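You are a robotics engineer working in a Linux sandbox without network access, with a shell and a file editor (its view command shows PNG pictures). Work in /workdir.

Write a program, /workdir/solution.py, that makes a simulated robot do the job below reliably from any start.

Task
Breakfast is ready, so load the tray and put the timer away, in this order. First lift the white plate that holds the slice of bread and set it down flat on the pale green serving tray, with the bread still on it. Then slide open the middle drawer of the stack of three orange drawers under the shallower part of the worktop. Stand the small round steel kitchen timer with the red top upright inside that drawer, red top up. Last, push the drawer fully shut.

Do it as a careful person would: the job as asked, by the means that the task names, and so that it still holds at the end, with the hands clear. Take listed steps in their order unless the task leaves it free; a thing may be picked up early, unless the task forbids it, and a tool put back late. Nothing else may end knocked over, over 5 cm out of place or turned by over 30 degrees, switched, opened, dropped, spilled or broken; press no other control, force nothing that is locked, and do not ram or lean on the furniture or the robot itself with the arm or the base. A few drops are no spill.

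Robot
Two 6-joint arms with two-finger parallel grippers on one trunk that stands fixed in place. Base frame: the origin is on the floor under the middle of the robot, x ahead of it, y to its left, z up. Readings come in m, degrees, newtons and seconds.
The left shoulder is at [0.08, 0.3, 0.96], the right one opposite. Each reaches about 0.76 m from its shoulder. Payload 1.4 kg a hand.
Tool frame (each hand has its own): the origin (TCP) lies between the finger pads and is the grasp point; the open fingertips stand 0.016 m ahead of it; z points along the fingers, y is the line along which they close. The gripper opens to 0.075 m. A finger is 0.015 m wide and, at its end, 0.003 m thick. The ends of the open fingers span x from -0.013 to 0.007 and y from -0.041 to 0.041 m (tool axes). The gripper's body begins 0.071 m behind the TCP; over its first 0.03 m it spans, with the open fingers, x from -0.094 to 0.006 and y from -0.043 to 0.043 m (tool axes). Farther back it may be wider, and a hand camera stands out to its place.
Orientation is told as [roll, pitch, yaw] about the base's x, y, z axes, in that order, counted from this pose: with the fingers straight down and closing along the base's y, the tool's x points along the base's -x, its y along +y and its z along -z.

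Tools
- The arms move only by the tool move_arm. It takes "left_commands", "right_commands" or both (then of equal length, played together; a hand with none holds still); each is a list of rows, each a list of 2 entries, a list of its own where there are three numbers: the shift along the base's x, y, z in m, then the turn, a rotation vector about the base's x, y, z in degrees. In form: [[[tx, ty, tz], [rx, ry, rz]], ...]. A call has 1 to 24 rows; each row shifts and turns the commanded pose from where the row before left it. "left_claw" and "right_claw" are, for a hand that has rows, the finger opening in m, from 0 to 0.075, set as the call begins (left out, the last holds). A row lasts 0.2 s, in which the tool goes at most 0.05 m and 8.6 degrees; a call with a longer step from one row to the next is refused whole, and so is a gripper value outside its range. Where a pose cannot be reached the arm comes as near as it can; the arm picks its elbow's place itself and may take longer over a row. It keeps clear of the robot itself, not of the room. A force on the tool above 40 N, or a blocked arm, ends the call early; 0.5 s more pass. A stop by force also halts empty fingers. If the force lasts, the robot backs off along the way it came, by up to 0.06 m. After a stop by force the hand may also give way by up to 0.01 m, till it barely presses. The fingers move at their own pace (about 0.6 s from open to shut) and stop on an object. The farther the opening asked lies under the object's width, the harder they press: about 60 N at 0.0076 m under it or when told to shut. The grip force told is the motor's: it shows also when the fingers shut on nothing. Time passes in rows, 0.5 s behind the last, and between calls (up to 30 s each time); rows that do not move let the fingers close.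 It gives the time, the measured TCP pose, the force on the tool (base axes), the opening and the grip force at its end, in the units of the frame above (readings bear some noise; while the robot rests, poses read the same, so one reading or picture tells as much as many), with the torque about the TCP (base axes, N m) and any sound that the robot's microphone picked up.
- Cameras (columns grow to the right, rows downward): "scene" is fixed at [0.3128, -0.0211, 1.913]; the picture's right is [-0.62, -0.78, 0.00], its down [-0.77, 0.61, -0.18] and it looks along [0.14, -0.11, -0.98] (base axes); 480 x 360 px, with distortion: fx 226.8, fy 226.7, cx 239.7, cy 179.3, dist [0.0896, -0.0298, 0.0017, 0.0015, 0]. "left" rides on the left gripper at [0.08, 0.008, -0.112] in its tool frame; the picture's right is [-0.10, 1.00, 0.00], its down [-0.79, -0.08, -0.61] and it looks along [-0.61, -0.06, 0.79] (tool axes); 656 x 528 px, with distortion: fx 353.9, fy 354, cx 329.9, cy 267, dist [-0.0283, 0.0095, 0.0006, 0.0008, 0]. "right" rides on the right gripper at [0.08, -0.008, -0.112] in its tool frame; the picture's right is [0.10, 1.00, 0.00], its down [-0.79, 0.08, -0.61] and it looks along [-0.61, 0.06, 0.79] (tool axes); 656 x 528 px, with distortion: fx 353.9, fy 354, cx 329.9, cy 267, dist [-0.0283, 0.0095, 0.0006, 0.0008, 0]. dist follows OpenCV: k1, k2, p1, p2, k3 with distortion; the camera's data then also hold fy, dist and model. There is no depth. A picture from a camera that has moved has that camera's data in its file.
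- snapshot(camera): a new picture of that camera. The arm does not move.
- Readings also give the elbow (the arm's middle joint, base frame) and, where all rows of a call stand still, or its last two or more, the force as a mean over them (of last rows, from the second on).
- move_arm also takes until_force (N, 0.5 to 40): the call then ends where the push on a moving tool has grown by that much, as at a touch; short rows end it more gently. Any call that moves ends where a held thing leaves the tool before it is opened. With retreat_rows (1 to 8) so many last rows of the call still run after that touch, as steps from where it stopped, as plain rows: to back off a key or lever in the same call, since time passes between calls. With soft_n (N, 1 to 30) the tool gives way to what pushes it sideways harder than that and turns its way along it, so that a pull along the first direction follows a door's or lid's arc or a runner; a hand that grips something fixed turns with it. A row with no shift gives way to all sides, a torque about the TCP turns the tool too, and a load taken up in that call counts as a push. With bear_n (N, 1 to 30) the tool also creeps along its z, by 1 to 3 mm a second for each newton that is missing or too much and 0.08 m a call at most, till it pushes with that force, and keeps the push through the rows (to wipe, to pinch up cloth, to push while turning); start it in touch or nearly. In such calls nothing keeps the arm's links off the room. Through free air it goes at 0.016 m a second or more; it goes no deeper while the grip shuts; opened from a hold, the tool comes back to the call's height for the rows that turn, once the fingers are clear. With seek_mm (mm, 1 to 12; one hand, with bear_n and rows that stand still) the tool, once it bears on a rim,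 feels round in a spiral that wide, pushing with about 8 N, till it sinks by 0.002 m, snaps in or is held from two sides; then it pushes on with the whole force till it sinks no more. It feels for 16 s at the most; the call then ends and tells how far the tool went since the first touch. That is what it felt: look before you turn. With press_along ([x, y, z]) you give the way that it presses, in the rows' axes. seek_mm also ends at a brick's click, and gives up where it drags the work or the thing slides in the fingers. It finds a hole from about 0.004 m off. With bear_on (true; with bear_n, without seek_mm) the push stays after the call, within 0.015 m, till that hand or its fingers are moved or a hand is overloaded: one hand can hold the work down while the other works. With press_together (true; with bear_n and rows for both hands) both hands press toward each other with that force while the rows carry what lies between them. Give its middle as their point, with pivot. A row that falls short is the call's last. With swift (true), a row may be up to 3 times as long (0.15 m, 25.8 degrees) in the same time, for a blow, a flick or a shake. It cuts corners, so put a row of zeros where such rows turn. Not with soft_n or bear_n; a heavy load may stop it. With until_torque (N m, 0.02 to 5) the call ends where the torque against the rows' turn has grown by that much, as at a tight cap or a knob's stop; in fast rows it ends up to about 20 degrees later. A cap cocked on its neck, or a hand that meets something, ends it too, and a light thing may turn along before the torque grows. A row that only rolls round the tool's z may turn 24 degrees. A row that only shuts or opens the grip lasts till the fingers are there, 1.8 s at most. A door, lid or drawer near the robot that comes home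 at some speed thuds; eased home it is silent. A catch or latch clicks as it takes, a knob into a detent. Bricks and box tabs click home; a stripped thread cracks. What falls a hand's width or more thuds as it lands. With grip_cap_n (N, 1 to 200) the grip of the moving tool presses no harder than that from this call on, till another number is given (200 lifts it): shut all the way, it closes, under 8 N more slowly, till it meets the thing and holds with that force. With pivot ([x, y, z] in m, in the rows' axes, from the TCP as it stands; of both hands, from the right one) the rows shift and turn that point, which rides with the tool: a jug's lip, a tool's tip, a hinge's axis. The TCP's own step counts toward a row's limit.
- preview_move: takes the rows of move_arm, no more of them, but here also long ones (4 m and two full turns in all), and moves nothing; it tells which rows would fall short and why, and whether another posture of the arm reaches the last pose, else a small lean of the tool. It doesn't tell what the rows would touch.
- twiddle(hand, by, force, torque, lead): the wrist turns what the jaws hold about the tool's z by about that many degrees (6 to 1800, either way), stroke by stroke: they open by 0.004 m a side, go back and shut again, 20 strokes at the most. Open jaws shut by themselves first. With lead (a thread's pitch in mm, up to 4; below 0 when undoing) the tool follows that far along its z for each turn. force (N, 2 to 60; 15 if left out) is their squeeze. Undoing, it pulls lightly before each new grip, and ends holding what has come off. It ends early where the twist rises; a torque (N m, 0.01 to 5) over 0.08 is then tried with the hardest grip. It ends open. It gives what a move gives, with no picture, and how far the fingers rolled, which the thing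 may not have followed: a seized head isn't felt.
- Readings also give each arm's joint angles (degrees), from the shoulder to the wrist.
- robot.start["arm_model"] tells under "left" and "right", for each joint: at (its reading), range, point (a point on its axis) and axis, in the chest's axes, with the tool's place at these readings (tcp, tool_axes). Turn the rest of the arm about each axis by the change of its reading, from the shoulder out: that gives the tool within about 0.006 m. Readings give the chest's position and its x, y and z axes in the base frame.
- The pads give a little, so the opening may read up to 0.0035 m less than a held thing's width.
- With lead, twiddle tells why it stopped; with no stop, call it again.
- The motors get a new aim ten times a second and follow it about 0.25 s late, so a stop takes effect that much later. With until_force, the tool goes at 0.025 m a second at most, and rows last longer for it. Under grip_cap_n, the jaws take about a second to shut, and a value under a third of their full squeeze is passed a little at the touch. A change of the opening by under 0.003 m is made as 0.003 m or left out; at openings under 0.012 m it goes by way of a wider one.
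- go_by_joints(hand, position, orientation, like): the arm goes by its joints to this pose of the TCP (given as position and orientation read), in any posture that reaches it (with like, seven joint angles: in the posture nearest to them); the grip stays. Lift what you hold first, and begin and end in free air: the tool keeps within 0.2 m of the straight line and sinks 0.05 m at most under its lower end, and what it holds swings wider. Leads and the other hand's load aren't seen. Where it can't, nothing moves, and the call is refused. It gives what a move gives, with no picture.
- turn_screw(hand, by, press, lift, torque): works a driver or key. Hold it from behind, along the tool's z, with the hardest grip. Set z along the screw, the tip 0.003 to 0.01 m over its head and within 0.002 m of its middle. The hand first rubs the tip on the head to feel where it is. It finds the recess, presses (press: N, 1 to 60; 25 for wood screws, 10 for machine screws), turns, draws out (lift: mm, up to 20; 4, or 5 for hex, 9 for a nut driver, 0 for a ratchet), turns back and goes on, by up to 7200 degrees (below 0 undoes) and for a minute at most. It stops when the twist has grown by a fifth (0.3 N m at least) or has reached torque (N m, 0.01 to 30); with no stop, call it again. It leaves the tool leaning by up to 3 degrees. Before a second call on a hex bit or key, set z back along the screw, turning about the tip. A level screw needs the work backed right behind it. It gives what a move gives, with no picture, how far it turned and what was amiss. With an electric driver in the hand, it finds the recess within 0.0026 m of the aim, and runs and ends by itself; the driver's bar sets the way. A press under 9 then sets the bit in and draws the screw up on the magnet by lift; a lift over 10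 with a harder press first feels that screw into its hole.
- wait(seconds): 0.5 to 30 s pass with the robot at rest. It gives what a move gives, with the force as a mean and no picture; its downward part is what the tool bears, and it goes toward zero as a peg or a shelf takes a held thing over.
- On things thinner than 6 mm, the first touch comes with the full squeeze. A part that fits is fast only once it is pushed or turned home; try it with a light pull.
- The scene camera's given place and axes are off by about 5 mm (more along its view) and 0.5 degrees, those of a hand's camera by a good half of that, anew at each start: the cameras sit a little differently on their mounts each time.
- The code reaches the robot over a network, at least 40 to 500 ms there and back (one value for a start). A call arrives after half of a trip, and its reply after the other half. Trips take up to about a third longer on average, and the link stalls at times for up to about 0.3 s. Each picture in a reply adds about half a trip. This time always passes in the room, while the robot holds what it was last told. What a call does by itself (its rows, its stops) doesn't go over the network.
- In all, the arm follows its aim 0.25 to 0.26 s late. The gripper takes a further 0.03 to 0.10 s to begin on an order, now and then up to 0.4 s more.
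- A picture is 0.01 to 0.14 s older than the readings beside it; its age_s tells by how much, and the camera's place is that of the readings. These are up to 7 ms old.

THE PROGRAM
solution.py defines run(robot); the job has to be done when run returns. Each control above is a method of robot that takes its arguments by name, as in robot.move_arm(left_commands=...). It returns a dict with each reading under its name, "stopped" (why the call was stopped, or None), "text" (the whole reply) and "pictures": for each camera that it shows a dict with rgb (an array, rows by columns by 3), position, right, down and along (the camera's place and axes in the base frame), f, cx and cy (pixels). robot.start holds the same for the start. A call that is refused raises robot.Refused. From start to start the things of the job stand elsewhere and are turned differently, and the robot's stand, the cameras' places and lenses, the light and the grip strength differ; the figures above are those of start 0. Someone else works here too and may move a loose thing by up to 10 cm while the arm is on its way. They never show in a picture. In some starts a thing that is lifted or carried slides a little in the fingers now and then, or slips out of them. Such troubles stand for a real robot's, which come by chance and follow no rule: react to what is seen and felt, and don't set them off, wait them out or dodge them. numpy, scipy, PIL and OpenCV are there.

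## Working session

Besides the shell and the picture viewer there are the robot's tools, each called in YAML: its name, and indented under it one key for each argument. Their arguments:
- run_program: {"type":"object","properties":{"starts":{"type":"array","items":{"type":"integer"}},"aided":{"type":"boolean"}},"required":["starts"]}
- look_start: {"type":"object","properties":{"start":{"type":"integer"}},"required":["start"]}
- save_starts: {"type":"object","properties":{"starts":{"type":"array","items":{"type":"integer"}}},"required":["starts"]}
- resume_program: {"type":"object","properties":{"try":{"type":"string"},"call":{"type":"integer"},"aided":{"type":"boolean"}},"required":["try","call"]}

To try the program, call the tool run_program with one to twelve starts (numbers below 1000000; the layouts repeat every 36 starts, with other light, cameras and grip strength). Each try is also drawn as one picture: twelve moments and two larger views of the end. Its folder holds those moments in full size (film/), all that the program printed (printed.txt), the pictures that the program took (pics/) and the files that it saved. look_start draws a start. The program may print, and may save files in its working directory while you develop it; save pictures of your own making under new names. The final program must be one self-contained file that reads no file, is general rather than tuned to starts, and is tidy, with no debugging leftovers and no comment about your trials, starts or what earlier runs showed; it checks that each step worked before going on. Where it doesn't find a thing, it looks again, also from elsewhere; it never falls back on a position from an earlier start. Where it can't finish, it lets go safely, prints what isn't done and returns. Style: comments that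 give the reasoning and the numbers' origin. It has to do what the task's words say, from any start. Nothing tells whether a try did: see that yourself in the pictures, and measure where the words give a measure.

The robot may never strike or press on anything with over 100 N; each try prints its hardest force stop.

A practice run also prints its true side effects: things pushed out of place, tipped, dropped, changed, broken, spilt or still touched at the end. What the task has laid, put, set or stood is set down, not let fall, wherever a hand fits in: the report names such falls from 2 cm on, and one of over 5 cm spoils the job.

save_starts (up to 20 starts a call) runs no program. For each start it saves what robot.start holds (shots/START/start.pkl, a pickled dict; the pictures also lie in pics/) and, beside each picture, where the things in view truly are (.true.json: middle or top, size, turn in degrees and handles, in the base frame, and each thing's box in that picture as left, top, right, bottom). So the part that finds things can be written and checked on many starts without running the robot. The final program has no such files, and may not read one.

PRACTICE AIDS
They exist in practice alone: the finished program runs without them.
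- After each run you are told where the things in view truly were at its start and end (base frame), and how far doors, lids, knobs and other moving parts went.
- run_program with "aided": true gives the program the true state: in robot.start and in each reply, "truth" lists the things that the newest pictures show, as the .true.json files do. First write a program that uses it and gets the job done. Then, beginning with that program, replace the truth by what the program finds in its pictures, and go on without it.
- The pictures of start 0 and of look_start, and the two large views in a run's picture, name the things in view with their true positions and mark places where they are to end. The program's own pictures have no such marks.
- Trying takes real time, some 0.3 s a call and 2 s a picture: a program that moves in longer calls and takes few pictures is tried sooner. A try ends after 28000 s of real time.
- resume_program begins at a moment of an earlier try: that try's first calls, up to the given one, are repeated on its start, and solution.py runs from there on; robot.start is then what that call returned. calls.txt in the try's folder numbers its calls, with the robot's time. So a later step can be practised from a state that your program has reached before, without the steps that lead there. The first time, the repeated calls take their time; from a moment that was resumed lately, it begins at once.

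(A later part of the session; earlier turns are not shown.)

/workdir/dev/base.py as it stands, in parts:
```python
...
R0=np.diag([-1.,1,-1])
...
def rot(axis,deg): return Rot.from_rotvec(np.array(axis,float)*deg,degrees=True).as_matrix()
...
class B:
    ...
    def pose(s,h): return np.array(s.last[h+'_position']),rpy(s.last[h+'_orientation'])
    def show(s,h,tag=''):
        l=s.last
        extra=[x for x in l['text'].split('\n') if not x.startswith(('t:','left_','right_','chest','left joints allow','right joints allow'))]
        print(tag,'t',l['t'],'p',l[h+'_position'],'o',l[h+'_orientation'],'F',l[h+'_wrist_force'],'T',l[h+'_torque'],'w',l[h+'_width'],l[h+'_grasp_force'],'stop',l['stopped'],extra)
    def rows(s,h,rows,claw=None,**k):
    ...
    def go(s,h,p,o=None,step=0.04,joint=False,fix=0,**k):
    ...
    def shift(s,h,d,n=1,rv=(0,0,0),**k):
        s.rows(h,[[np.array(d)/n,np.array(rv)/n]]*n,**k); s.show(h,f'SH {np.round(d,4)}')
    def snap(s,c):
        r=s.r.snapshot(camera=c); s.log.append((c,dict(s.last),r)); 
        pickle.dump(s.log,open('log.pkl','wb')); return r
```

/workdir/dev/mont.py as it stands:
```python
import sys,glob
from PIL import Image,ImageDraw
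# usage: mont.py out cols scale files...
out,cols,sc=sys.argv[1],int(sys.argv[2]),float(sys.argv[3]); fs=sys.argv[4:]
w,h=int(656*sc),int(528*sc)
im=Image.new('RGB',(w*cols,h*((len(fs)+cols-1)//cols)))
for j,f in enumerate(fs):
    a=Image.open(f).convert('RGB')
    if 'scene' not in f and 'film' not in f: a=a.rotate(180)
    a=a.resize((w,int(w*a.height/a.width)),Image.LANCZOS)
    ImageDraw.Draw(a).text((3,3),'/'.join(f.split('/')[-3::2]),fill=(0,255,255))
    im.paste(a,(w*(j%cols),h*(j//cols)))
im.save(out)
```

View /workdir/pics/a.png

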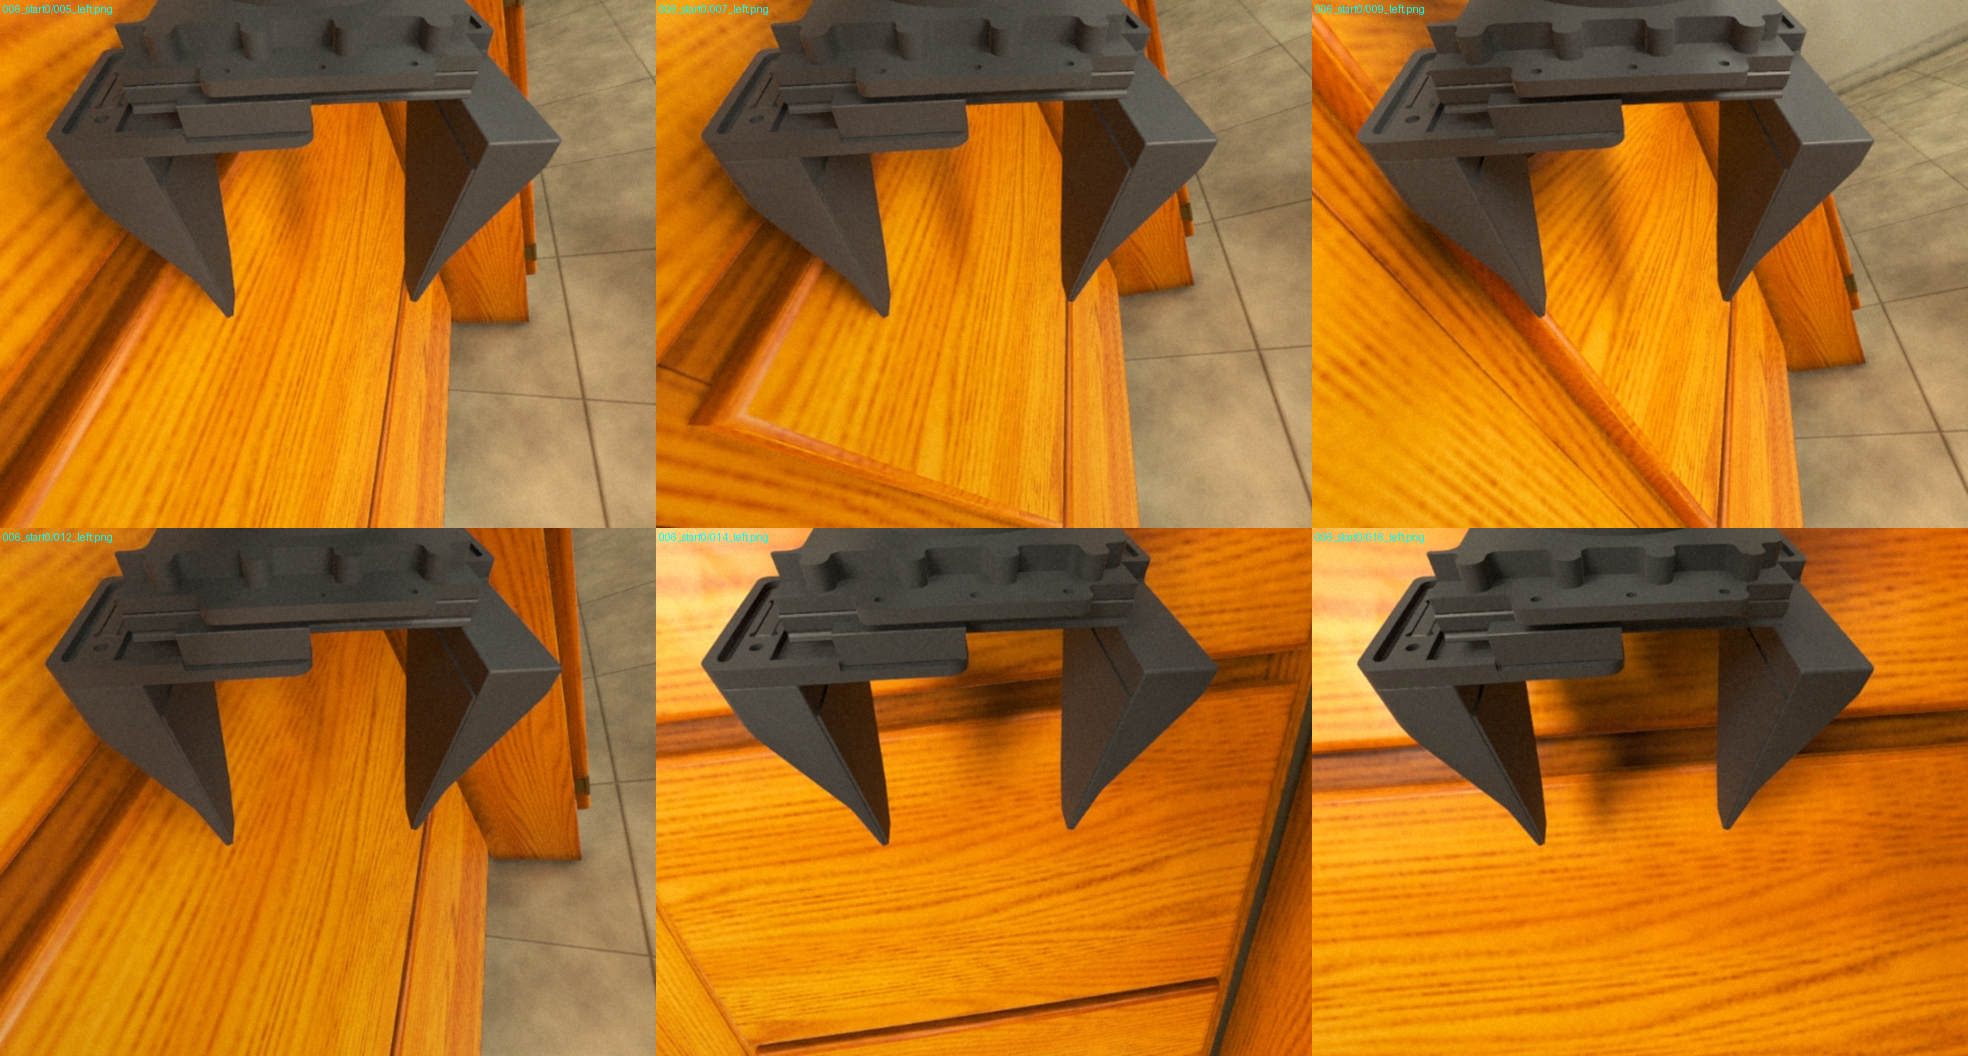

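```bash
cd /workdir; python3 - <<'E'
from PIL import Image
import numpy as np
def crop(f,box,s):
    a=Image.open(f).rotate(180).crop(box); a=a.resize((a.width*s,a.height*s),Image.LANCZOS)
    x=np.array(a).astype(float); g=x[...,0]*0.5+x[...,1]*0.5; lo,hi=np.percentile(g,[1,99]); return Image.fromarray(np.clip((x-lo*0.5)/(hi-lo*0.5)*230,0,255).astype('uint8'))
im=Image.new('RGB',(1600,800))
im.paste(crop('runs/006_start0/pics/007_left.png',(0,280,200,480),4),(0,0))
im.paste(crop('runs/005_start0/pics/011_left.png',(20,230,220,430),4),(800,0))
im.save('pics/a.png')
E
```

```text
(no output)
```

View /workdir/pics/a.png

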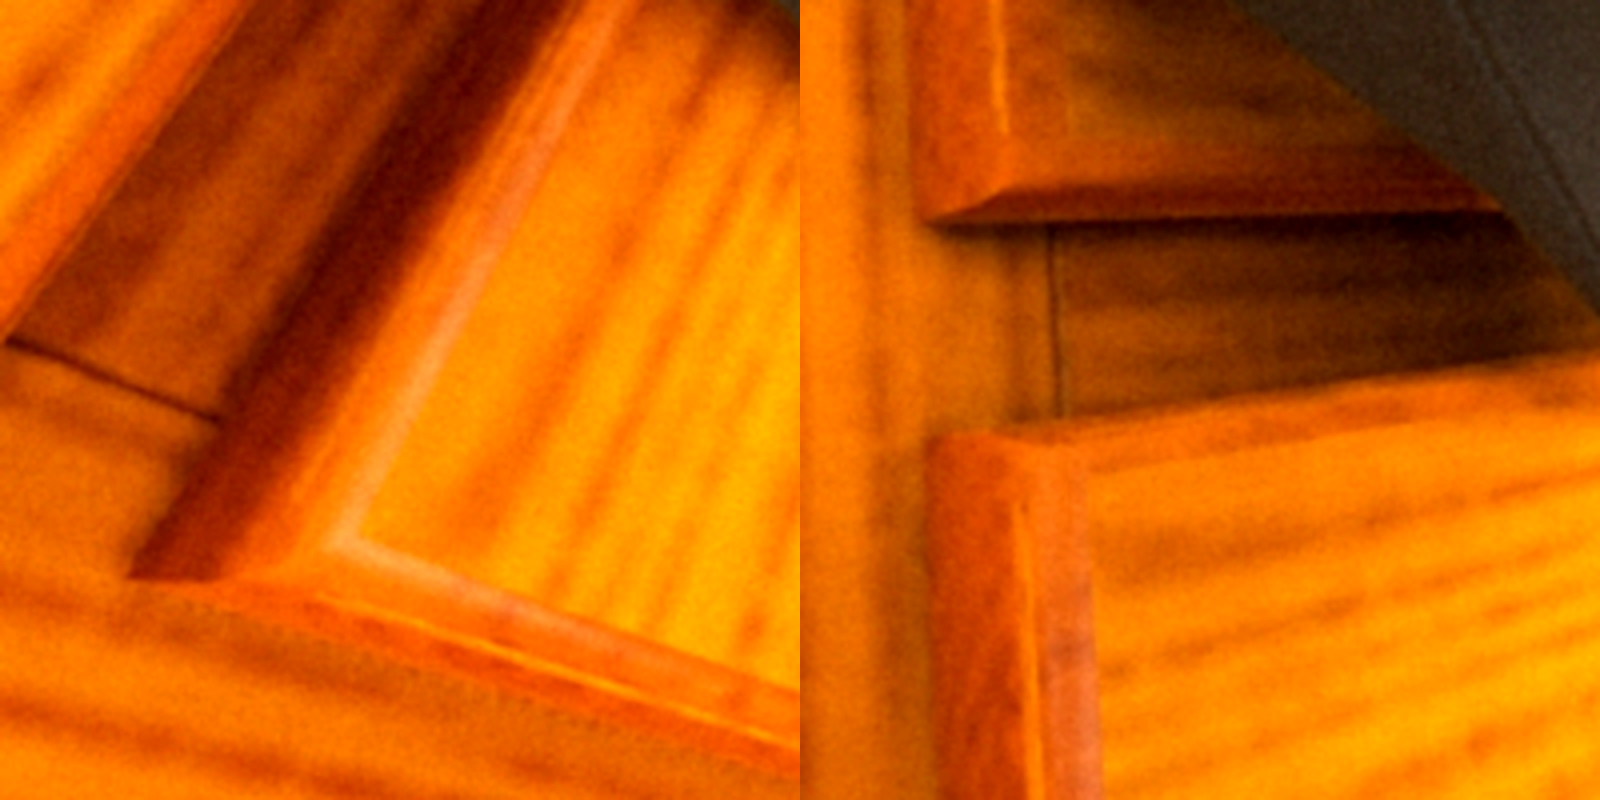

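```bash
cd /workdir/dev; cat > e3.py <<'E'
def run(robot):
    b=B(robot)
    L='left'
    X,Y,Z=np.eye(3)
    def O(tilt,spin,side=0): return rot(X,side)@rot(Y,-tilt)@rot(Z,spin)@R0
    R=O(70,-90)
    def tip(): 
        p,Rr=b.pose(L); return (p+0.016*Rr[:,2]).round(4)
    b.go(L,[0.55,0.25,0.72],R,claw=0.0,joint=True)
    for z in [0.67,0.69,0.70,0.71,0.72,0.73,0.745]:
        b.go(L,[0.635,0.25,z],R,fix=1)
        b.shift(L,[0.05,0,0],10,until_force=8); print('   TIP',tip())
        if z in(0.71,0.67): b.snap(L)
        b.shift(L,[-0.03,0,0],2)
E
cat base.py e3.py > ../solution.py
```

```text
(no output)
```

run_program:
  starts: [0]
  aided: true

```text
start 0: the program ran to its end; ended at 37 s after 31 calls; force stops 0; side effects: none; picture: runs/007_start0/film.png
truly, at the start (base frame, m): side plate middle [0.7, -0.21, 0.924], turned -90.0 degrees; serving tray top [0.69, -0.5, 0.917], turned 6.0 degrees; linen drawer middle [0.863, 0.192, 0.535], slid to 0.0 (shut 0.0, open 0.4); kitchen timer middle [0.545, -0.11, 0.931], turned -90.0 degrees; dial middle [0.545, -0.11, 0.962], turned to 0.0 degrees (shut 0.0, open 355.0); slice of bread middle [0.699, -0.21, 0.927]; utensil drawer middle [0.707, -0.333, 0.767], slid to 0.0 (shut 0.0, open 0.4); disposal switch middle [0.68, 0.483, 0.77], turned to -7.0 degrees (shut -7.0, open 7.0); serving tray middle [0.69, -0.5, 0.923], turned 5.0 degrees
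truly, at the end (base frame, m): side plate middle [0.7, -0.21, 0.924], turned -90.0 degrees; serving tray top [0.69, -0.5, 0.917], turned 6.0 degrees; linen drawer middle [0.863, 0.192, 0.535], slid to 0.0 (shut 0.0, open 0.4); kitchen timer middle [0.545, -0.11, 0.931], turned -90.0 degrees; disposal switch middle [0.68, 0.483, 0.77], turned to -7.0 degrees (shut -7.0, open 7.0); cutlery drawer middle [0.866, 0.192, 0.767], slid to -0.0 (shut 0.0, open 0.4); dial middle [0.545, -0.11, 0.962], turned to 0.0 degrees (shut 0.0, open 355.0); slice of bread middle [0.699, -0.21, 0.927]; utensil drawer middle [0.707, -0.333, 0.767], slid to 0.0 (shut 0.0, open 0.4); serving tray middle [0.69, -0.5, 0.923], turned 5.0 degrees; drying mat middle [0.962, 0.407, 0.916], its own corners [[0.758, 0.578, 0.918], [0.752, 0.267, 0.919], [1.148, 0.25, 0.918], [1.154, 0.561, 0.917]], 100% lying open
truly, parts that move: linen drawer slides from 0 (shut) to 400 (open) mm: 0 at the start, 0 to 0 on the way, 0 at the end; dial turns from 0 (shut) to 355 (open) degrees: 0 at the start, 0 to 0 on the way, 0 at the end; utensil drawer slides from 0 (shut) to 400 (open) mm: 0 at the start, 0 to 0 on the way, 0 at the end; disposal switch turns from -7 (shut) to 7 (open) degrees: -7 at the start, -7 to -7 on the way, -7 at the end; cutlery drawer slides from 0 (shut) to 400 (open) mm: 0 at the start, 0 to 0 on the way, -0 at the end
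0.3, -89.4] F [0.7, -0.7, -1.9] T [0.01, -0.02, 0.01] w 0.0 45.8 stop stopped in row 6 (left hand): the force on the tool changed by as much as was asked; the commanded pose now lies on the row's line, as far along as the tool got ["stopped in row 6 (left hand): the force on the tool changed by as much as was asked; the commanded pose now lies on the row's line, as far along as the tool got"]
   TIP [0.677  0.2481 0.7315]
SH [-0.03  0.    0.  ] t 27.7 p [0.6293, 0.2506, 0.7263] o [70.5, 0.0, -89.6] F [5.2, -0.8, -6.2] T [0.05, 0.12, -0.01] w 0.0 45.6 stop None []
GO left [0.635 0.25  0.73 ] [ 70.  -0. -90.] t 28.5 p [0.632, 0.2497, 0.7311] o [70.4, -0.2, -90.1] F [-1.0, 0.2, -3.4] T [0.01, -0.04, 0.05] w 0.0 45.9 stop None []
GO left [0.635 0.25  0.73 ] [ 70.  -0. -90.] t 29.4 p [0.6365, 0.2495, 0.7333] o [70.4, -0.2, -90.0] F [-1.0, -0.7, -1.8] T [0.0, -0.11, -0.02] w 0.0 45.6 stop None []
SH [0.05 0.   0.  ] t 31.0 p [0.6564, 0.2469, 0.7456] o [72.0, -0.6, -90.0] F [1.3, -0.6, -0.8] T [0.01, 0.04, 0.02] w 0.0 46.1 stop stopped in row 5 (left hand): the force on the tool changed by as much as was asked; the commanded pose now lies on the row's line, as far along as the tool got ["stopped in row 5 (left hand): the force on the tool changed by as much as was asked; the commanded pose now lies on the row's line, as far along as the tool got"]
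   TIP [0.6716 0.2468 0.7407]
SH [-0.03  0.    0.  ] t 32.1 p [0.6236, 0.2496, 0.733] o [70.4, -0.1, -90.1] F [3.1, 0.2, -5.6] T [0.04, 0.14, -0.06] w 0.0 46.1 stop None []
GO left [0.635 0.25  0.745] [ 70.  -0. -90.] t 32.9 p [0.6323, 0.2495, 0.7469] o [70.2, -0.1, -90.0] F [-1.1, 0.4, -4.2] T [-0.03, -0.09, 0.01] w 0.0 46.0 stop None []
GO left [0.635 0.25  0.745] [ 70.  -0. -90.] t 33.8 p [0.6367, 0.2495, 0.7505] o [70.7, -0.2, -89.9] F [-2.5, -0.5, -3.0] T [0.0, -0.1, 0.04] w 0.0 46.6 stop None []
SH [0.05 0.   0.  ] t 35.4 p [0.6558, 0.246, 0.761] o [71.8, -0.5, -89.9] F [2.7, -0.1, -2.1] T [-0.02, 0.02, 0.03] w 0.0 45.7 stop stopped in row 5 (left hand): the force on the tool changed by as much as was asked; the commanded pose now lies on the row's line, as far along as the tool got ["stopped in row 5 (left hand): the force on the tool changed by as much as was asked; the commanded pose now lies on the row's line, as far along as the tool got"]
   TIP [0.671 0.246 0.756]
SH [-0.03  0.    0.  ] t 36.4 p [0.6236, 0.2483, 0.7511] o [70.5, -0.1, -90.1] F [4.9, -0.5, -5.2] T [0.03, 0.13, -0.09] w 0.0 46.3 stop None []
```

```bash
cd /workdir; d=$(ls -d runs/* | tail -1); echo $d; grep -A1 "SH \[0.05" $d/printed.txt | cut -c1-330;  python3 dev/mont.py pics/a.png 2 1 $(ls $d/pics/*left.png | sed -n '2,7p')
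```

```text
runs/007_start0
SH [0.05 0.   0.  ] t 8.0 p [0.6611, 0.2493, 0.668] o [69.9, 0.4, -89.7] F [1.0, 0.4, -2.0] T [-0.02, -0.04, 0.03] w 0.0 45.7 stop stopped in row 7 (left hand): the force on the tool changed by as much as was asked; the commanded pose now lies on the row's line, as far along as the tool got ["stopped in row 7 (left hand): the fo
   TIP [0.6761 0.2494 0.6625]
--
SH [0.05 0.   0.  ] t 12.5 p [0.6501, 0.2478, 0.7007] o [71.3, -0.4, -89.8] F [0.4, 0.8, -0.3] T [0.03, 0.04, 0.04] w 0.0 46.0 stop stopped in row 4 (left hand): the force on the tool changed by as much as was asked; the commanded pose now lies on the row's line, as far along as the tool got ["stopped in row 4 (left hand): the f
   TIP [0.6653 0.2478 0.6956]
--
SH [0.05 0.   0.  ] t 17.2 p [0.6618, 0.2464, 0.7156] o [71.6, -0.4, -89.6] F [1.0, 0.3, -0.1] T [0.01, -0.05, 0.02] w 0.0 45.7 stop stopped in row 6 (left hand): the force on the tool changed by as much as was asked; the commanded pose now lies on the row's line, as far along as the tool got ["stopped in row 6 (left hand): the 
   TIP [0.677  0.2465 0.7105]
--
SH [0.05 0.   0.  ] t 21.8 p [0.6611, 0.2454, 0.7256] o [71.5, -0.6, -90.1] F [1.4, -0.9, 0.1] T [0.02, 0.01, 0.05] w 0.0 46.5 stop stopped in row 6 (left hand): the force on the tool changed by as much as was asked; the commanded pose now lies on the row's line, as far along as the tool got ["stopped in row 6 (left hand): the f
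   TIP [0.6763 0.2453 0.7205]
--
SH [0.05 0.   0.  ] t 26.6 p [0.6618, 0.248, 0.7365] o [71.8, -0.3, -89.4] F [0.7, -0.7, -1.9] T [0.01, -0.02, 0.01] w 0.0 45.8 stop stopped in row 6 (left hand): the force on the tool changed by as much as was asked; the commanded pose now lies on the row's line, as far along as the tool got ["stopped in row 6 (left hand): the 
   TIP [0.677  0.2481 0.7315]
--
SH [0.05 0.   0.  ] t 31.0 p [0.6564, 0.2469, 0.7456] o [72.0, -0.6, -90.0] F [1.3, -0.6, -0.8] T [0.01, 0.04, 0.02] w 0.0 46.1 stop stopped in row 5 (left hand): the force on the tool changed by as much as was asked; the commanded pose now lies on the row's line, as far along as the tool got ["stopped in row 5 (left hand): the 
   TIP [0.6716 0.2468 0.7407]
--
SH [0.05 0.   0.  ] t 35.4 p [0.6558, 0.246, 0.761] o [71.8, -0.5, -89.9] F [2.7, -0.1, -2.1] T [-0.02, 0.02, 0.03] w 0.0 45.7 stop stopped in row 5 (left hand): the force on the tool changed by as much as was asked; the commanded pose now lies on the row's line, as far along as the tool got ["stopped in row 5 (left hand): the f
   TIP [0.671 0.246 0.756]
```

View /workdir/pics/a.png

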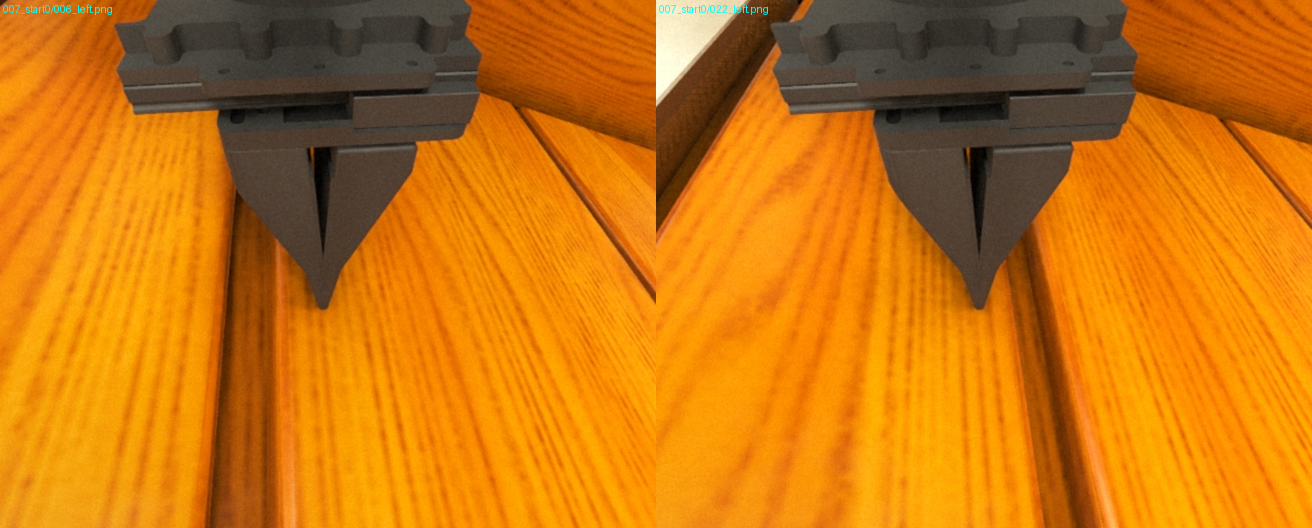

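```bash
cd /workdir/dev; python3 - <<'E'
s=open('base.py').read()
s=s.replace("'stop',l['stopped'],extra)","'stop',(l['stopped'] or '')[:75],[e[:150] for e in extra if e!=l['stopped']])")
open('base.py','w').write(s)
E
cat > e3.py <<'E'
def run(robot):
    b=B(robot)
    L='left'
    X,Y,Z=np.eye(3)
    def O(tilt,spin,side=0): return rot(X,side)@rot(Y,-tilt)@rot(Z,spin)@R0
    R=O(75,-90)
    def tip(): 
        p,Rr=b.pose(L); return (p+0.016*Rr[:,2]).round(4)
    b.go(L,[0.55,0.25,0.72],R,claw=0.0,joint=True)
    for z in [0.67,0.68,0.685,0.69,0.695,0.70,0.705,0.71,0.715,0.73]:
        b.go(L,[0.60,0.25,z],R)
        b.go(L,[0.62,0.25,z],R)
        b.go(L,[0.64,0.25,z],R)
        b.shift(L,[0.05,0,0],10,until_force=15); print('   TIP',tip())
        if z in(0.69,0.695,0.70,0.705): b.snap(L)
        b.shift(L,[-0.03,0,0],2)
E
cat base.py e3.py > ../solution.py
```

```text
(no output)
```

run_program:
  starts: [0]
  aided: true

```text
start 0: the program ran to its end; ended at 58 s after 54 calls; force stops 0; side effects: none; picture: runs/008_start0/film.png
truly, at the start (base frame, m): side plate middle [0.7, -0.21, 0.924], turned -90.0 degrees; serving tray top [0.69, -0.5, 0.917], turned 6.0 degrees; linen drawer middle [0.863, 0.192, 0.535], slid to 0.0 (shut 0.0, open 0.4); kitchen timer middle [0.545, -0.11, 0.931], turned -90.0 degrees; dial middle [0.545, -0.11, 0.962], turned to 0.0 degrees (shut 0.0, open 355.0); slice of bread middle [0.699, -0.21, 0.927]; utensil drawer middle [0.707, -0.333, 0.767], slid to 0.0 (shut 0.0, open 0.4); disposal switch middle [0.68, 0.483, 0.77], turned to -7.0 degrees (shut -7.0, open 7.0); serving tray middle [0.69, -0.5, 0.923], turned 5.0 degrees
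truly, at the end (base frame, m): side plate middle [0.7, -0.21, 0.924], turned -90.0 degrees; serving tray top [0.69, -0.5, 0.917], turned 6.0 degrees; linen drawer middle [0.863, 0.192, 0.535], slid to 0.0 (shut 0.0, open 0.4); kitchen timer middle [0.545, -0.11, 0.931], turned -90.0 degrees; disposal switch middle [0.68, 0.483, 0.77], turned to -7.0 degrees (shut -7.0, open 7.0); dial middle [0.545, -0.11, 0.962], turned to 0.0 degrees (shut 0.0, open 355.0); cutlery drawer middle [0.866, 0.192, 0.767], slid to -0.0 (shut 0.0, open 0.4); slice of bread middle [0.699, -0.21, 0.927]; utensil drawer middle [0.707, -0.333, 0.767], slid to 0.0 (shut 0.0, open 0.4); serving tray middle [0.69, -0.5, 0.923], turned 5.0 degrees; drying mat middle [0.962, 0.407, 0.916], its own corners [[0.758, 0.578, 0.918], [0.752, 0.267, 0.919], [1.148, 0.25, 0.918], [1.154, 0.561, 0.917]], 100% lying open
truly, parts that move: linen drawer slides from 0 (shut) to 400 (open) mm: 0 at the start, 0 to 0 on the way, 0 at the end; dial turns from 0 (shut) to 355 (open) degrees: 0 at the start, 0 to 0 on the way, 0 at the end; utensil drawer slides from 0 (shut) to 400 (open) mm: 0 at the start, 0 to 0 on the way, 0 at the end; disposal switch turns from -7 (shut) to 7 (open) degrees: -7 at the start, -7 to -7 on the way, -7 at the end; cutlery drawer slides from 0 (shut) to 400 (open) mm: 0 at the start, 0 to 0 on the way, -0 at the end
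 [3.0, 0.1, -3.3] T [0.02, 0.11, -0.08] w 0.075 0.0 stop  []
GO left [0.62 0.25 0.71] [ 75.   0. -90.] t 43.4 p [0.6228, 0.2456, 0.7237] o [77.0, -0.5, -90.1] F [-2.2, 0.6, 1.4] T [-0.04, -0.11, -0.07] w 0.075 0.0 stop  []
GO left [0.64 0.25 0.71] [ 75.   0. -90.] t 44.2 p [0.6404, 0.2515, 0.712] o [75.4, -0.2, -89.4] F [-4.4, 0.5, 4.0] T [-0.01, -0.1, 0.06] w 0.075 0.0 stop  []
SH [0.05 0.   0.  ] t 46.0 p [0.6538, 0.2505, 0.7124] o [76.2, 0.0, -88.9] F [-0.3, -1.3, -0.4] T [-0.02, -0.1, 0.06] w 0.075 0.1 stop stopped in row 6 (left hand): the force on the tool changed by as much as w []
   TIP [0.6693 0.2508 0.7086]
SH [-0.03  0.    0.  ] t 47.0 p [0.6213, 0.2544, 0.6991] o [74.2, 0.4, -89.2] F [2.7, 0.5, -5.3] T [0.06, 0.11, -0.03] w 0.075 0.1 stop  []
GO left [0.6   0.25  0.715] [ 75.   0. -90.] t 47.9 p [0.601, 0.2474, 0.7185] o [75.3, -0.1, -90.2] F [2.4, 0.9, -7.2] T [0.05, 0.1, -0.07] w 0.075 0.0 stop  []
GO left [0.62  0.25  0.715] [ 75.   0. -90.] t 48.7 p [0.6221, 0.2464, 0.7266] o [76.5, -0.5, -90.2] F [0.2, -0.2, 0.5] T [-0.01, -0.09, -0.01] w 0.075 0.0 stop  []
GO left [0.64  0.25  0.715] [ 75.   0. -90.] t 49.6 p [0.641, 0.251, 0.7211] o [75.6, -0.2, -89.7] F [-4.9, -0.2, 5.3] T [-0.05, -0.09, 0.08] w 0.075 0.0 stop  []
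SH [0.05 0.   0.  ] t 51.3 p [0.6539, 0.2499, 0.7193] o [76.4, 0.2, -89.2] F [0.4, -1.3, -1.3] T [-0.02, -0.11, 0.07] w 0.075 0.0 stop stopped in row 5 (left hand): the force on the tool changed by as much as w []
   TIP [0.6694 0.2501 0.7155]
SH [-0.03  0.    0.  ] t 52.4 p [0.6208, 0.2542, 0.7076] o [74.4, 0.6, -89.5] F [2.2, 0.2, -5.0] T [0.01, 0.11, -0.01] w 0.075 0.1 stop  []
GO left [0.6  0.25 0.73] [ 75.   0. -90.] t 53.3 p [0.6017, 0.2479, 0.7334] o [75.0, -0.2, -90.2] F [1.9, 0.8, 0.0] T [0.02, 0.13, -0.03] w 0.075 0.1 stop  []
GO left [0.62 0.25 0.73] [ 75.   0. -90.] t 54.2 p [0.6235, 0.2456, 0.7461] o [77.2, -0.8, -90.2] F [-3.4, 0.4, 2.3] T [-0.07, -0.16, 0.04] w 0.075 0.1 stop  []
GO left [0.64 0.25 0.73] [ 75.   0. -90.] t 55.0 p [0.6388, 0.2515, 0.7282] o [74.7, 0.0, -89.5] F [-6.3, 0.7, 5.6] T [-0.07, -0.1, 0.04] w 0.075 0.0 stop  []
SH [0.05 0.   0.  ] t 56.8 p [0.6538, 0.2507, 0.7297] o [75.7, 0.3, -88.9] F [3.3, -1.3, -3.8] T [0.02, 0.0, 0.04] w 0.075 0.1 stop stopped in row 6 (left hand): the force on the tool changed by as much as w []
   TIP [0.6693 0.251  0.7257]
SH [-0.03  0.    0.  ] t 57.9 p [0.6212, 0.2546, 0.7179] o [73.6, 0.7, -89.4] F [1.7, -0.1, -5.3] T [0.05, 0.11, -0.03] w 0.075 0.0 stop  []
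```

```bash
cd /workdir; d=$(ls -d runs/* | tail -1); echo $d; grep -A1 "SH \[0.05" $d/printed.txt | cut -c1-200;  python3 dev/mont.py pics/a.png 2 1 $(ls $d/pics/*left.png | sed -n '2,7p')
```

```text
runs/008_start0
SH [0.05 0.   0.  ] t 6.9 p [0.6534, 0.25, 0.6698] o [76.2, 0.2, -89.8] F [0.0, 0.4, -1.4] T [-0.03, -0.12, 0.07] w 0.075 0.1 stop stopped in row 5 (left hand): the force on the tool changed by as muc
   TIP [0.6689 0.2501 0.666 ]
--
SH [0.05 0.   0.  ] t 12.4 p [0.6534, 0.2487, 0.6824] o [76.2, 0.3, -89.4] F [-0.2, -1.1, -0.8] T [0.01, -0.07, 0.09] w 0.075 0.1 stop stopped in row 5 (left hand): the force on the tool changed by as
   TIP [0.6689 0.2489 0.6786]
--
SH [0.05 0.   0.  ] t 17.8 p [0.6535, 0.2498, 0.6908] o [76.3, 0.4, -89.3] F [0.1, -0.8, -0.9] T [0.02, -0.07, 0.06] w 0.075 0.1 stop stopped in row 5 (left hand): the force on the tool changed by as 
   TIP [0.669 0.25  0.687]
--
SH [0.05 0.   0.  ] t 23.3 p [0.6533, 0.2517, 0.6928] o [75.9, -0.2, -89.1] F [0.9, -0.3, -1.5] T [0.0, -0.08, 0.06] w 0.075 0.0 stop stopped in row 5 (left hand): the force on the tool changed by as 
   TIP [0.6688 0.2519 0.6889]
--
SH [0.05 0.   0.  ] t 29.1 p [0.6536, 0.25, 0.6988] o [76.3, 0.2, -89.4] F [0.7, 0.0, -1.0] T [0.01, -0.11, 0.03] w 0.075 0.0 stop stopped in row 5 (left hand): the force on the tool changed by as muc
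   TIP [0.6691 0.2502 0.695 ]
--
SH [0.05 0.   0.  ] t 34.6 p [0.654, 0.2503, 0.7059] o [76.3, 0.0, -89.5] F [-0.6, -0.9, 0.0] T [0.0, -0.09, 0.06] w 0.075 0.1 stop stopped in row 5 (left hand): the force on the tool changed by as mu
   TIP [0.6695 0.2504 0.7021]
--
SH [0.05 0.   0.  ] t 40.2 p [0.6539, 0.2502, 0.7085] o [76.3, -0.3, -89.6] F [0.9, -0.4, -0.8] T [-0.02, -0.08, 0.1] w 0.075 0.1 stop stopped in row 5 (left hand): the force on the tool changed by as
   TIP [0.6694 0.2503 0.7047]
--
SH [0.05 0.   0.  ] t 46.0 p [0.6538, 0.2505, 0.7124] o [76.2, 0.0, -88.9] F [-0.3, -1.3, -0.4] T [-0.02, -0.1, 0.06] w 0.075 0.1 stop stopped in row 6 (left hand): the force on the tool changed by as
   TIP [0.6693 0.2508 0.7086]
--
SH [0.05 0.   0.  ] t 51.3 p [0.6539, 0.2499, 0.7193] o [76.4, 0.2, -89.2] F [0.4, -1.3, -1.3] T [-0.02, -0.11, 0.07] w 0.075 0.0 stop stopped in row 5 (left hand): the force on the tool changed by as
   TIP [0.6694 0.2501 0.7155]
--
SH [0.05 0.   0.  ] t 56.8 p [0.6538, 0.2507, 0.7297] o [75.7, 0.3, -88.9] F [3.3, -1.3, -3.8] T [0.02, 0.0, 0.04] w 0.075 0.1 stop stopped in row 6 (left hand): the force on the tool changed by as mu
   TIP [0.6693 0.251  0.7257]
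```

View /workdir/pics/a.png

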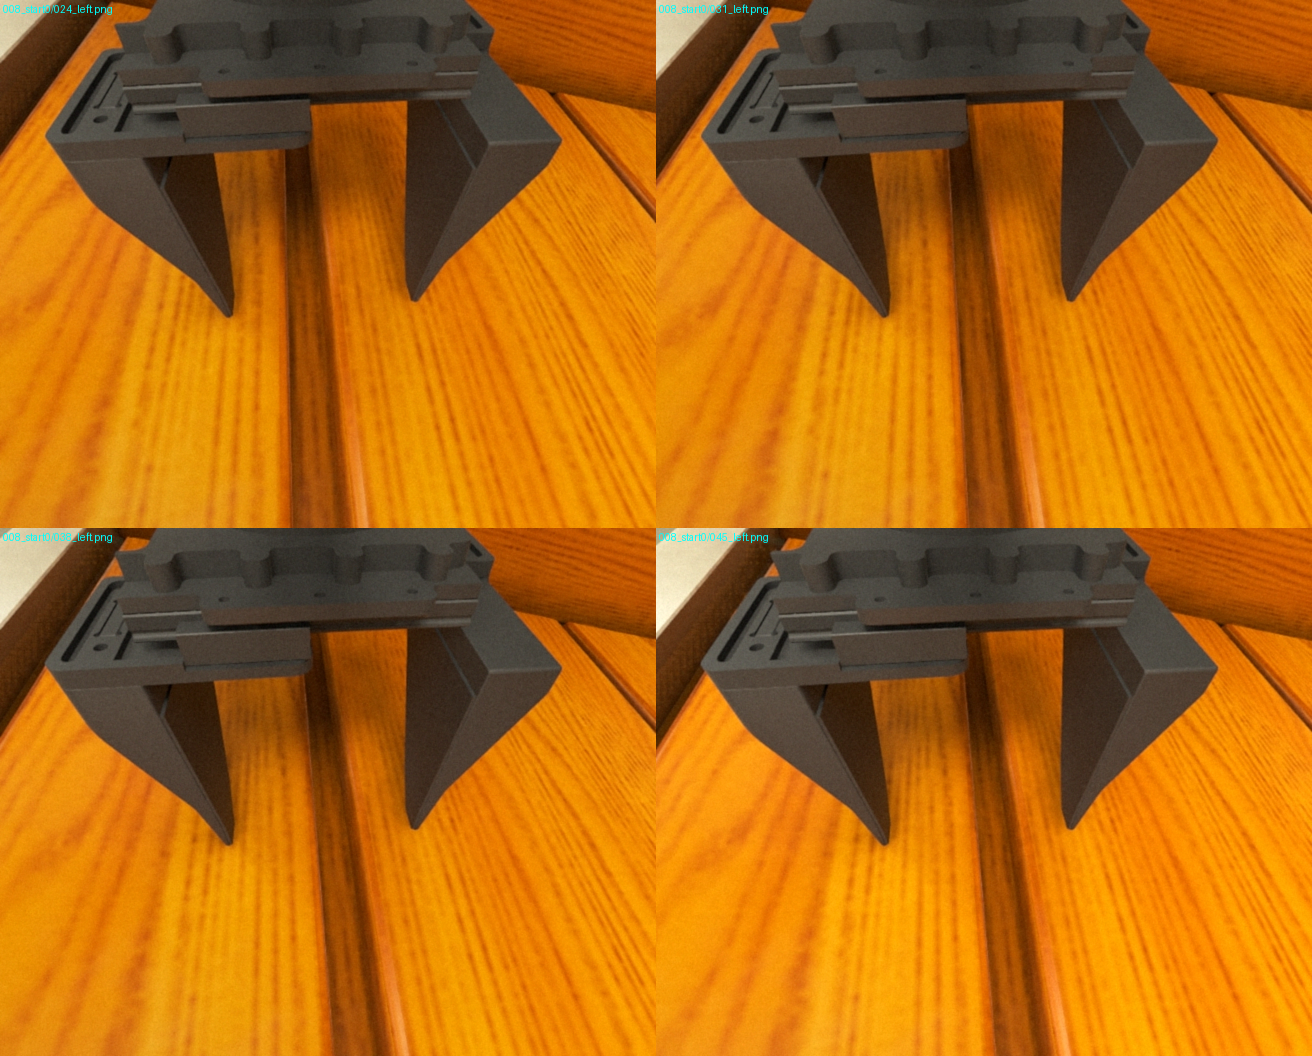

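```bash
cd /workdir/dev; head -2 ../runs/008_start0/printed.txt | cut -c1-200; cat > e3.py <<'E'
def run(robot):
    b=B(robot)
    L='left'
    X,Y,Z=np.eye(3)
    def O(tilt,spin,side=0): return rot(X,side)@rot(Y,-tilt)@rot(Z,spin)@R0
    R=O(70,-90)
    def tip(): 
        p,Rr=b.pose(L); return (p+0.016*Rr[:,2]).round(4)
    b.go(L,[0.58,0.25,0.72],R,claw=0.0,joint=True)
    for z in [0.68,0.688,0.694,0.70,0.706,0.712,0.72]:
        b.go(L,[0.60,0.25,z],R)
        b.go(L,[0.62,0.25,z],R)
        b.go(L,[0.64,0.25,z],R)
        b.shift(L,[0.06,0,0],12,until_force=15); print('   TIP',tip())
        b.snap(L)
        b.shift(L,[-0.04,0,0],2)
E
cat base.py e3.py > ../solution.py
```

```text
UNREACHABLE [0.55 0.25 0.72] [[-5.74693726e-17  2.58819045e-01  9.65925826e-01]
 [ 1.00000000e+00  2.22044605e-16  0.00000000e+00]
```

run_program:
  starts: [0]
  aided: true

```text
start 0: the program ran to its end; ended at 48 s after 43 calls; force stops 0; side effects: none; picture: runs/009_start0/film.png
truly, at the start (base frame, m): side plate middle [0.7, -0.21, 0.924], turned -90.0 degrees; serving tray top [0.69, -0.5, 0.917], turned 6.0 degrees; linen drawer middle [0.863, 0.192, 0.535], slid to 0.0 (shut 0.0, open 0.4); kitchen timer middle [0.545, -0.11, 0.931], turned -90.0 degrees; dial middle [0.545, -0.11, 0.962], turned to 0.0 degrees (shut 0.0, open 355.0); slice of bread middle [0.699, -0.21, 0.927]; utensil drawer middle [0.707, -0.333, 0.767], slid to 0.0 (shut 0.0, open 0.4); disposal switch middle [0.68, 0.483, 0.77], turned to -7.0 degrees (shut -7.0, open 7.0); serving tray middle [0.69, -0.5, 0.923], turned 5.0 degrees
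truly, at the end (base frame, m): side plate middle [0.7, -0.21, 0.924], turned -90.0 degrees; serving tray top [0.69, -0.5, 0.917], turned 6.0 degrees; linen drawer middle [0.861, 0.192, 0.535], slid to 0.0015 (shut 0.0, open 0.4); kitchen timer middle [0.545, -0.11, 0.931], turned -90.0 degrees; disposal switch middle [0.68, 0.483, 0.77], turned to -7.0 degrees (shut -7.0, open 7.0); dial middle [0.545, -0.11, 0.962], turned to 0.0 degrees (shut 0.0, open 355.0); cutlery drawer middle [0.866, 0.192, 0.767], slid to -0.0 (shut 0.0, open 0.4); slice of bread middle [0.699, -0.21, 0.927]; utensil drawer middle [0.707, -0.333, 0.767], slid to 0.0 (shut 0.0, open 0.4); serving tray middle [0.69, -0.5, 0.923], turned 5.0 degrees; drying mat middle [0.962, 0.407, 0.916], its own corners [[0.758, 0.578, 0.918], [0.752, 0.267, 0.919], [1.148, 0.25, 0.918], [1.154, 0.561, 0.917]], 100% lying open
truly, parts that move: linen drawer slides from 0 (shut) to 400 (open) mm: 0 at the start, 0 to 1.5 on the way, 1.5 at the end; dial turns from 0 (shut) to 355 (open) degrees: 0 at the start, 0 to 0 on the way, 0 at the end; utensil drawer slides from 0 (shut) to 400 (open) mm: 0 at the start, 0 to 0 on the way, 0 at the end; disposal switch turns from -7 (shut) to 7 (open) degrees: -7 at the start, -7 to -7 on the way, -7 at the end; cutlery drawer slides from 0 (shut) to 400 (open) mm: 0 at the start, 0 to 0 on the way, -0 at the end
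1, -90.2] F [3.6, 0.5, -7.4] T [0.06, 0.12, -0.1] w 0.0 45.5 stop  []
GO left [0.62  0.25  0.706] [ 70.  -0. -90.] t 31.9 p [0.6216, 0.2475, 0.7158] o [71.3, -0.4, -89.9] F [-1.5, 0.4, 1.3] T [-0.01, -0.11, 0.03] w 0.0 46.4 stop  []
GO left [0.64  0.25  0.706] [ 70.  -0. -90.] t 32.7 p [0.6434, 0.2496, 0.714] o [71.2, -0.4, -89.8] F [-5.7, -0.1, 5.8] T [-0.03, -0.11, 0.1] w 0.0 46.5 stop  []
SH [0.06 0.   0.  ] t 34.6 p [0.6612, 0.2488, 0.7095] o [70.5, 0.1, -89.1] F [0.8, 0.0, -1.3] T [0.03, -0.04, 0.01] w 0.0 46.5 stop stopped in row 6 (left hand): the force on the tool changed by as much as w []
   TIP [0.6763 0.249  0.7042]
SH [-0.04  0.    0.  ] t 35.9 p [0.6195, 0.2506, 0.7015] o [69.1, 0.3, -89.6] F [4.0, -0.4, -4.2] T [0.06, 0.14, -0.06] w 0.0 46.1 stop  []
GO left [0.6   0.25  0.712] [ 70.  -0. -90.] t 36.9 p [0.6001, 0.251, 0.7137] o [70.3, -0.1, -90.0] F [0.3, 1.4, -0.4] T [0.01, 0.14, -0.11] w 0.0 45.8 stop  []
GO left [0.62  0.25  0.712] [ 70.  -0. -90.] t 37.7 p [0.6223, 0.2473, 0.7232] o [71.5, -0.4, -89.9] F [-2.6, 0.0, 4.4] T [0.04, -0.02, -0.03] w 0.0 45.8 stop  []
GO left [0.64  0.25  0.712] [ 70.  -0. -90.] t 38.6 p [0.6417, 0.2488, 0.716] o [70.7, -0.4, -89.8] F [-3.3, 0.5, 4.2] T [-0.02, -0.13, 0.01] w 0.0 45.5 stop  []
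SH [0.06 0.   0.  ] t 40.6 p [0.6616, 0.2477, 0.7137] o [70.5, -0.2, -89.5] F [0.4, -0.6, -1.0] T [0.0, -0.06, 0.09] w 0.0 46.1 stop stopped in row 7 (left hand): the force on the tool changed by as much as w []
   TIP [0.6767 0.2478 0.7084]
SH [-0.04  0.    0.  ] t 41.9 p [0.6194, 0.2506, 0.7038] o [69.1, 0.1, -89.9] F [3.1, -0.9, -4.4] T [0.04, 0.13, 0.0] w 0.0 45.9 stop  []
GO left [0.6  0.25 0.72] [ 70.  -0. -90.] t 42.7 p [0.6012, 0.2488, 0.7222] o [70.3, -0.1, -90.2] F [3.3, 0.7, -4.6] T [0.02, 0.09, -0.04] w 0.0 45.9 stop  []
GO left [0.62 0.25 0.72] [ 70.  -0. -90.] t 43.6 p [0.622, 0.246, 0.7322] o [71.6, -0.4, -89.9] F [-3.5, 0.9, -1.1] T [0.01, -0.13, -0.05] w 0.0 46.1 stop  []
GO left [0.64 0.25 0.72] [ 70.  -0. -90.] t 44.5 p [0.6415, 0.2512, 0.7246] o [70.4, -0.4, -89.8] F [-5.0, 0.5, 5.3] T [-0.04, -0.15, 0.07] w 0.0 46.6 stop  []
SH [0.06 0.   0.  ] t 46.5 p [0.6614, 0.2504, 0.7205] o [70.2, 0.1, -89.2] F [0.5, -0.8, -1.0] T [0.02, -0.06, 0.07] w 0.0 46.4 stop stopped in row 7 (left hand): the force on the tool changed by as much as w []
   TIP [0.6765 0.2506 0.7151]
SH [-0.04  0.    0.  ] t 47.8 p [0.6199, 0.2545, 0.7115] o [68.8, 0.3, -89.6] F [2.6, -1.1, -5.0] T [0.04, 0.1, 0.01] w 0.0 45.9 stop  []
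```

```bash
cd /workdir; d=$(ls -d runs/* | tail -1); echo $d; grep -A1 "SH \[0.06" $d/printed.txt | cut -c1-200;  python3 dev/mont.py pics/a.png 4 0.7 $(ls $d/pics/*left.png | sed -n '2,8p')
```

```text
runs/009_start0
SH [0.06 0.   0.  ] t 9.1 p [0.661, 0.2487, 0.678] o [69.7, 0.4, -89.6] F [0.5, -0.6, -0.9] T [0.03, -0.05, 0.09] w 0.0 45.9 stop stopped in row 7 (left hand): the force on the tool changed by as much
   TIP [0.676  0.2488 0.6724]
--
SH [0.06 0.   0.  ] t 15.8 p [0.6825, 0.2493, 0.6902] o [70.5, 0.3, -88.9] F [-0.3, -0.2, 0.3] T [0.03, -0.06, 0.04] w 0.0 46.4 stop stopped in row 11 (left hand): the force on the tool changed by as 
   TIP [0.6976 0.2496 0.6849]
--
SH [0.06 0.   0.  ] t 22.7 p [0.6827, 0.251, 0.6942] o [69.8, 0.4, -89.8] F [-1.4, -0.5, 0.6] T [0.01, -0.03, 0.03] w 0.0 45.7 stop stopped in row 11 (left hand): the force on the tool changed by as m
   TIP [0.6977 0.2511 0.6887]
--
SH [0.06 0.   0.  ] t 28.9 p [0.6605, 0.2503, 0.7009] o [70.2, -0.1, -89.7] F [1.2, -0.1, -1.7] T [0.01, -0.01, -0.02] w 0.0 45.9 stop stopped in row 6 (left hand): the force on the tool changed by as
   TIP [0.6756 0.2504 0.6955]
--
SH [0.06 0.   0.  ] t 34.6 p [0.6612, 0.2488, 0.7095] o [70.5, 0.1, -89.1] F [0.8, 0.0, -1.3] T [0.03, -0.04, 0.01] w 0.0 46.5 stop stopped in row 6 (left hand): the force on the tool changed by as mu
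   TIP [0.6763 0.249  0.7042]
--
SH [0.06 0.   0.  ] t 40.6 p [0.6616, 0.2477, 0.7137] o [70.5, -0.2, -89.5] F [0.4, -0.6, -1.0] T [0.0, -0.06, 0.09] w 0.0 46.1 stop stopped in row 7 (left hand): the force on the tool changed by as m
   TIP [0.6767 0.2478 0.7084]
--
SH [0.06 0.   0.  ] t 46.5 p [0.6614, 0.2504, 0.7205] o [70.2, 0.1, -89.2] F [0.5, -0.8, -1.0] T [0.02, -0.06, 0.07] w 0.0 46.4 stop stopped in row 7 (left hand): the force on the tool changed by as m
   TIP [0.6765 0.2506 0.7151]
```

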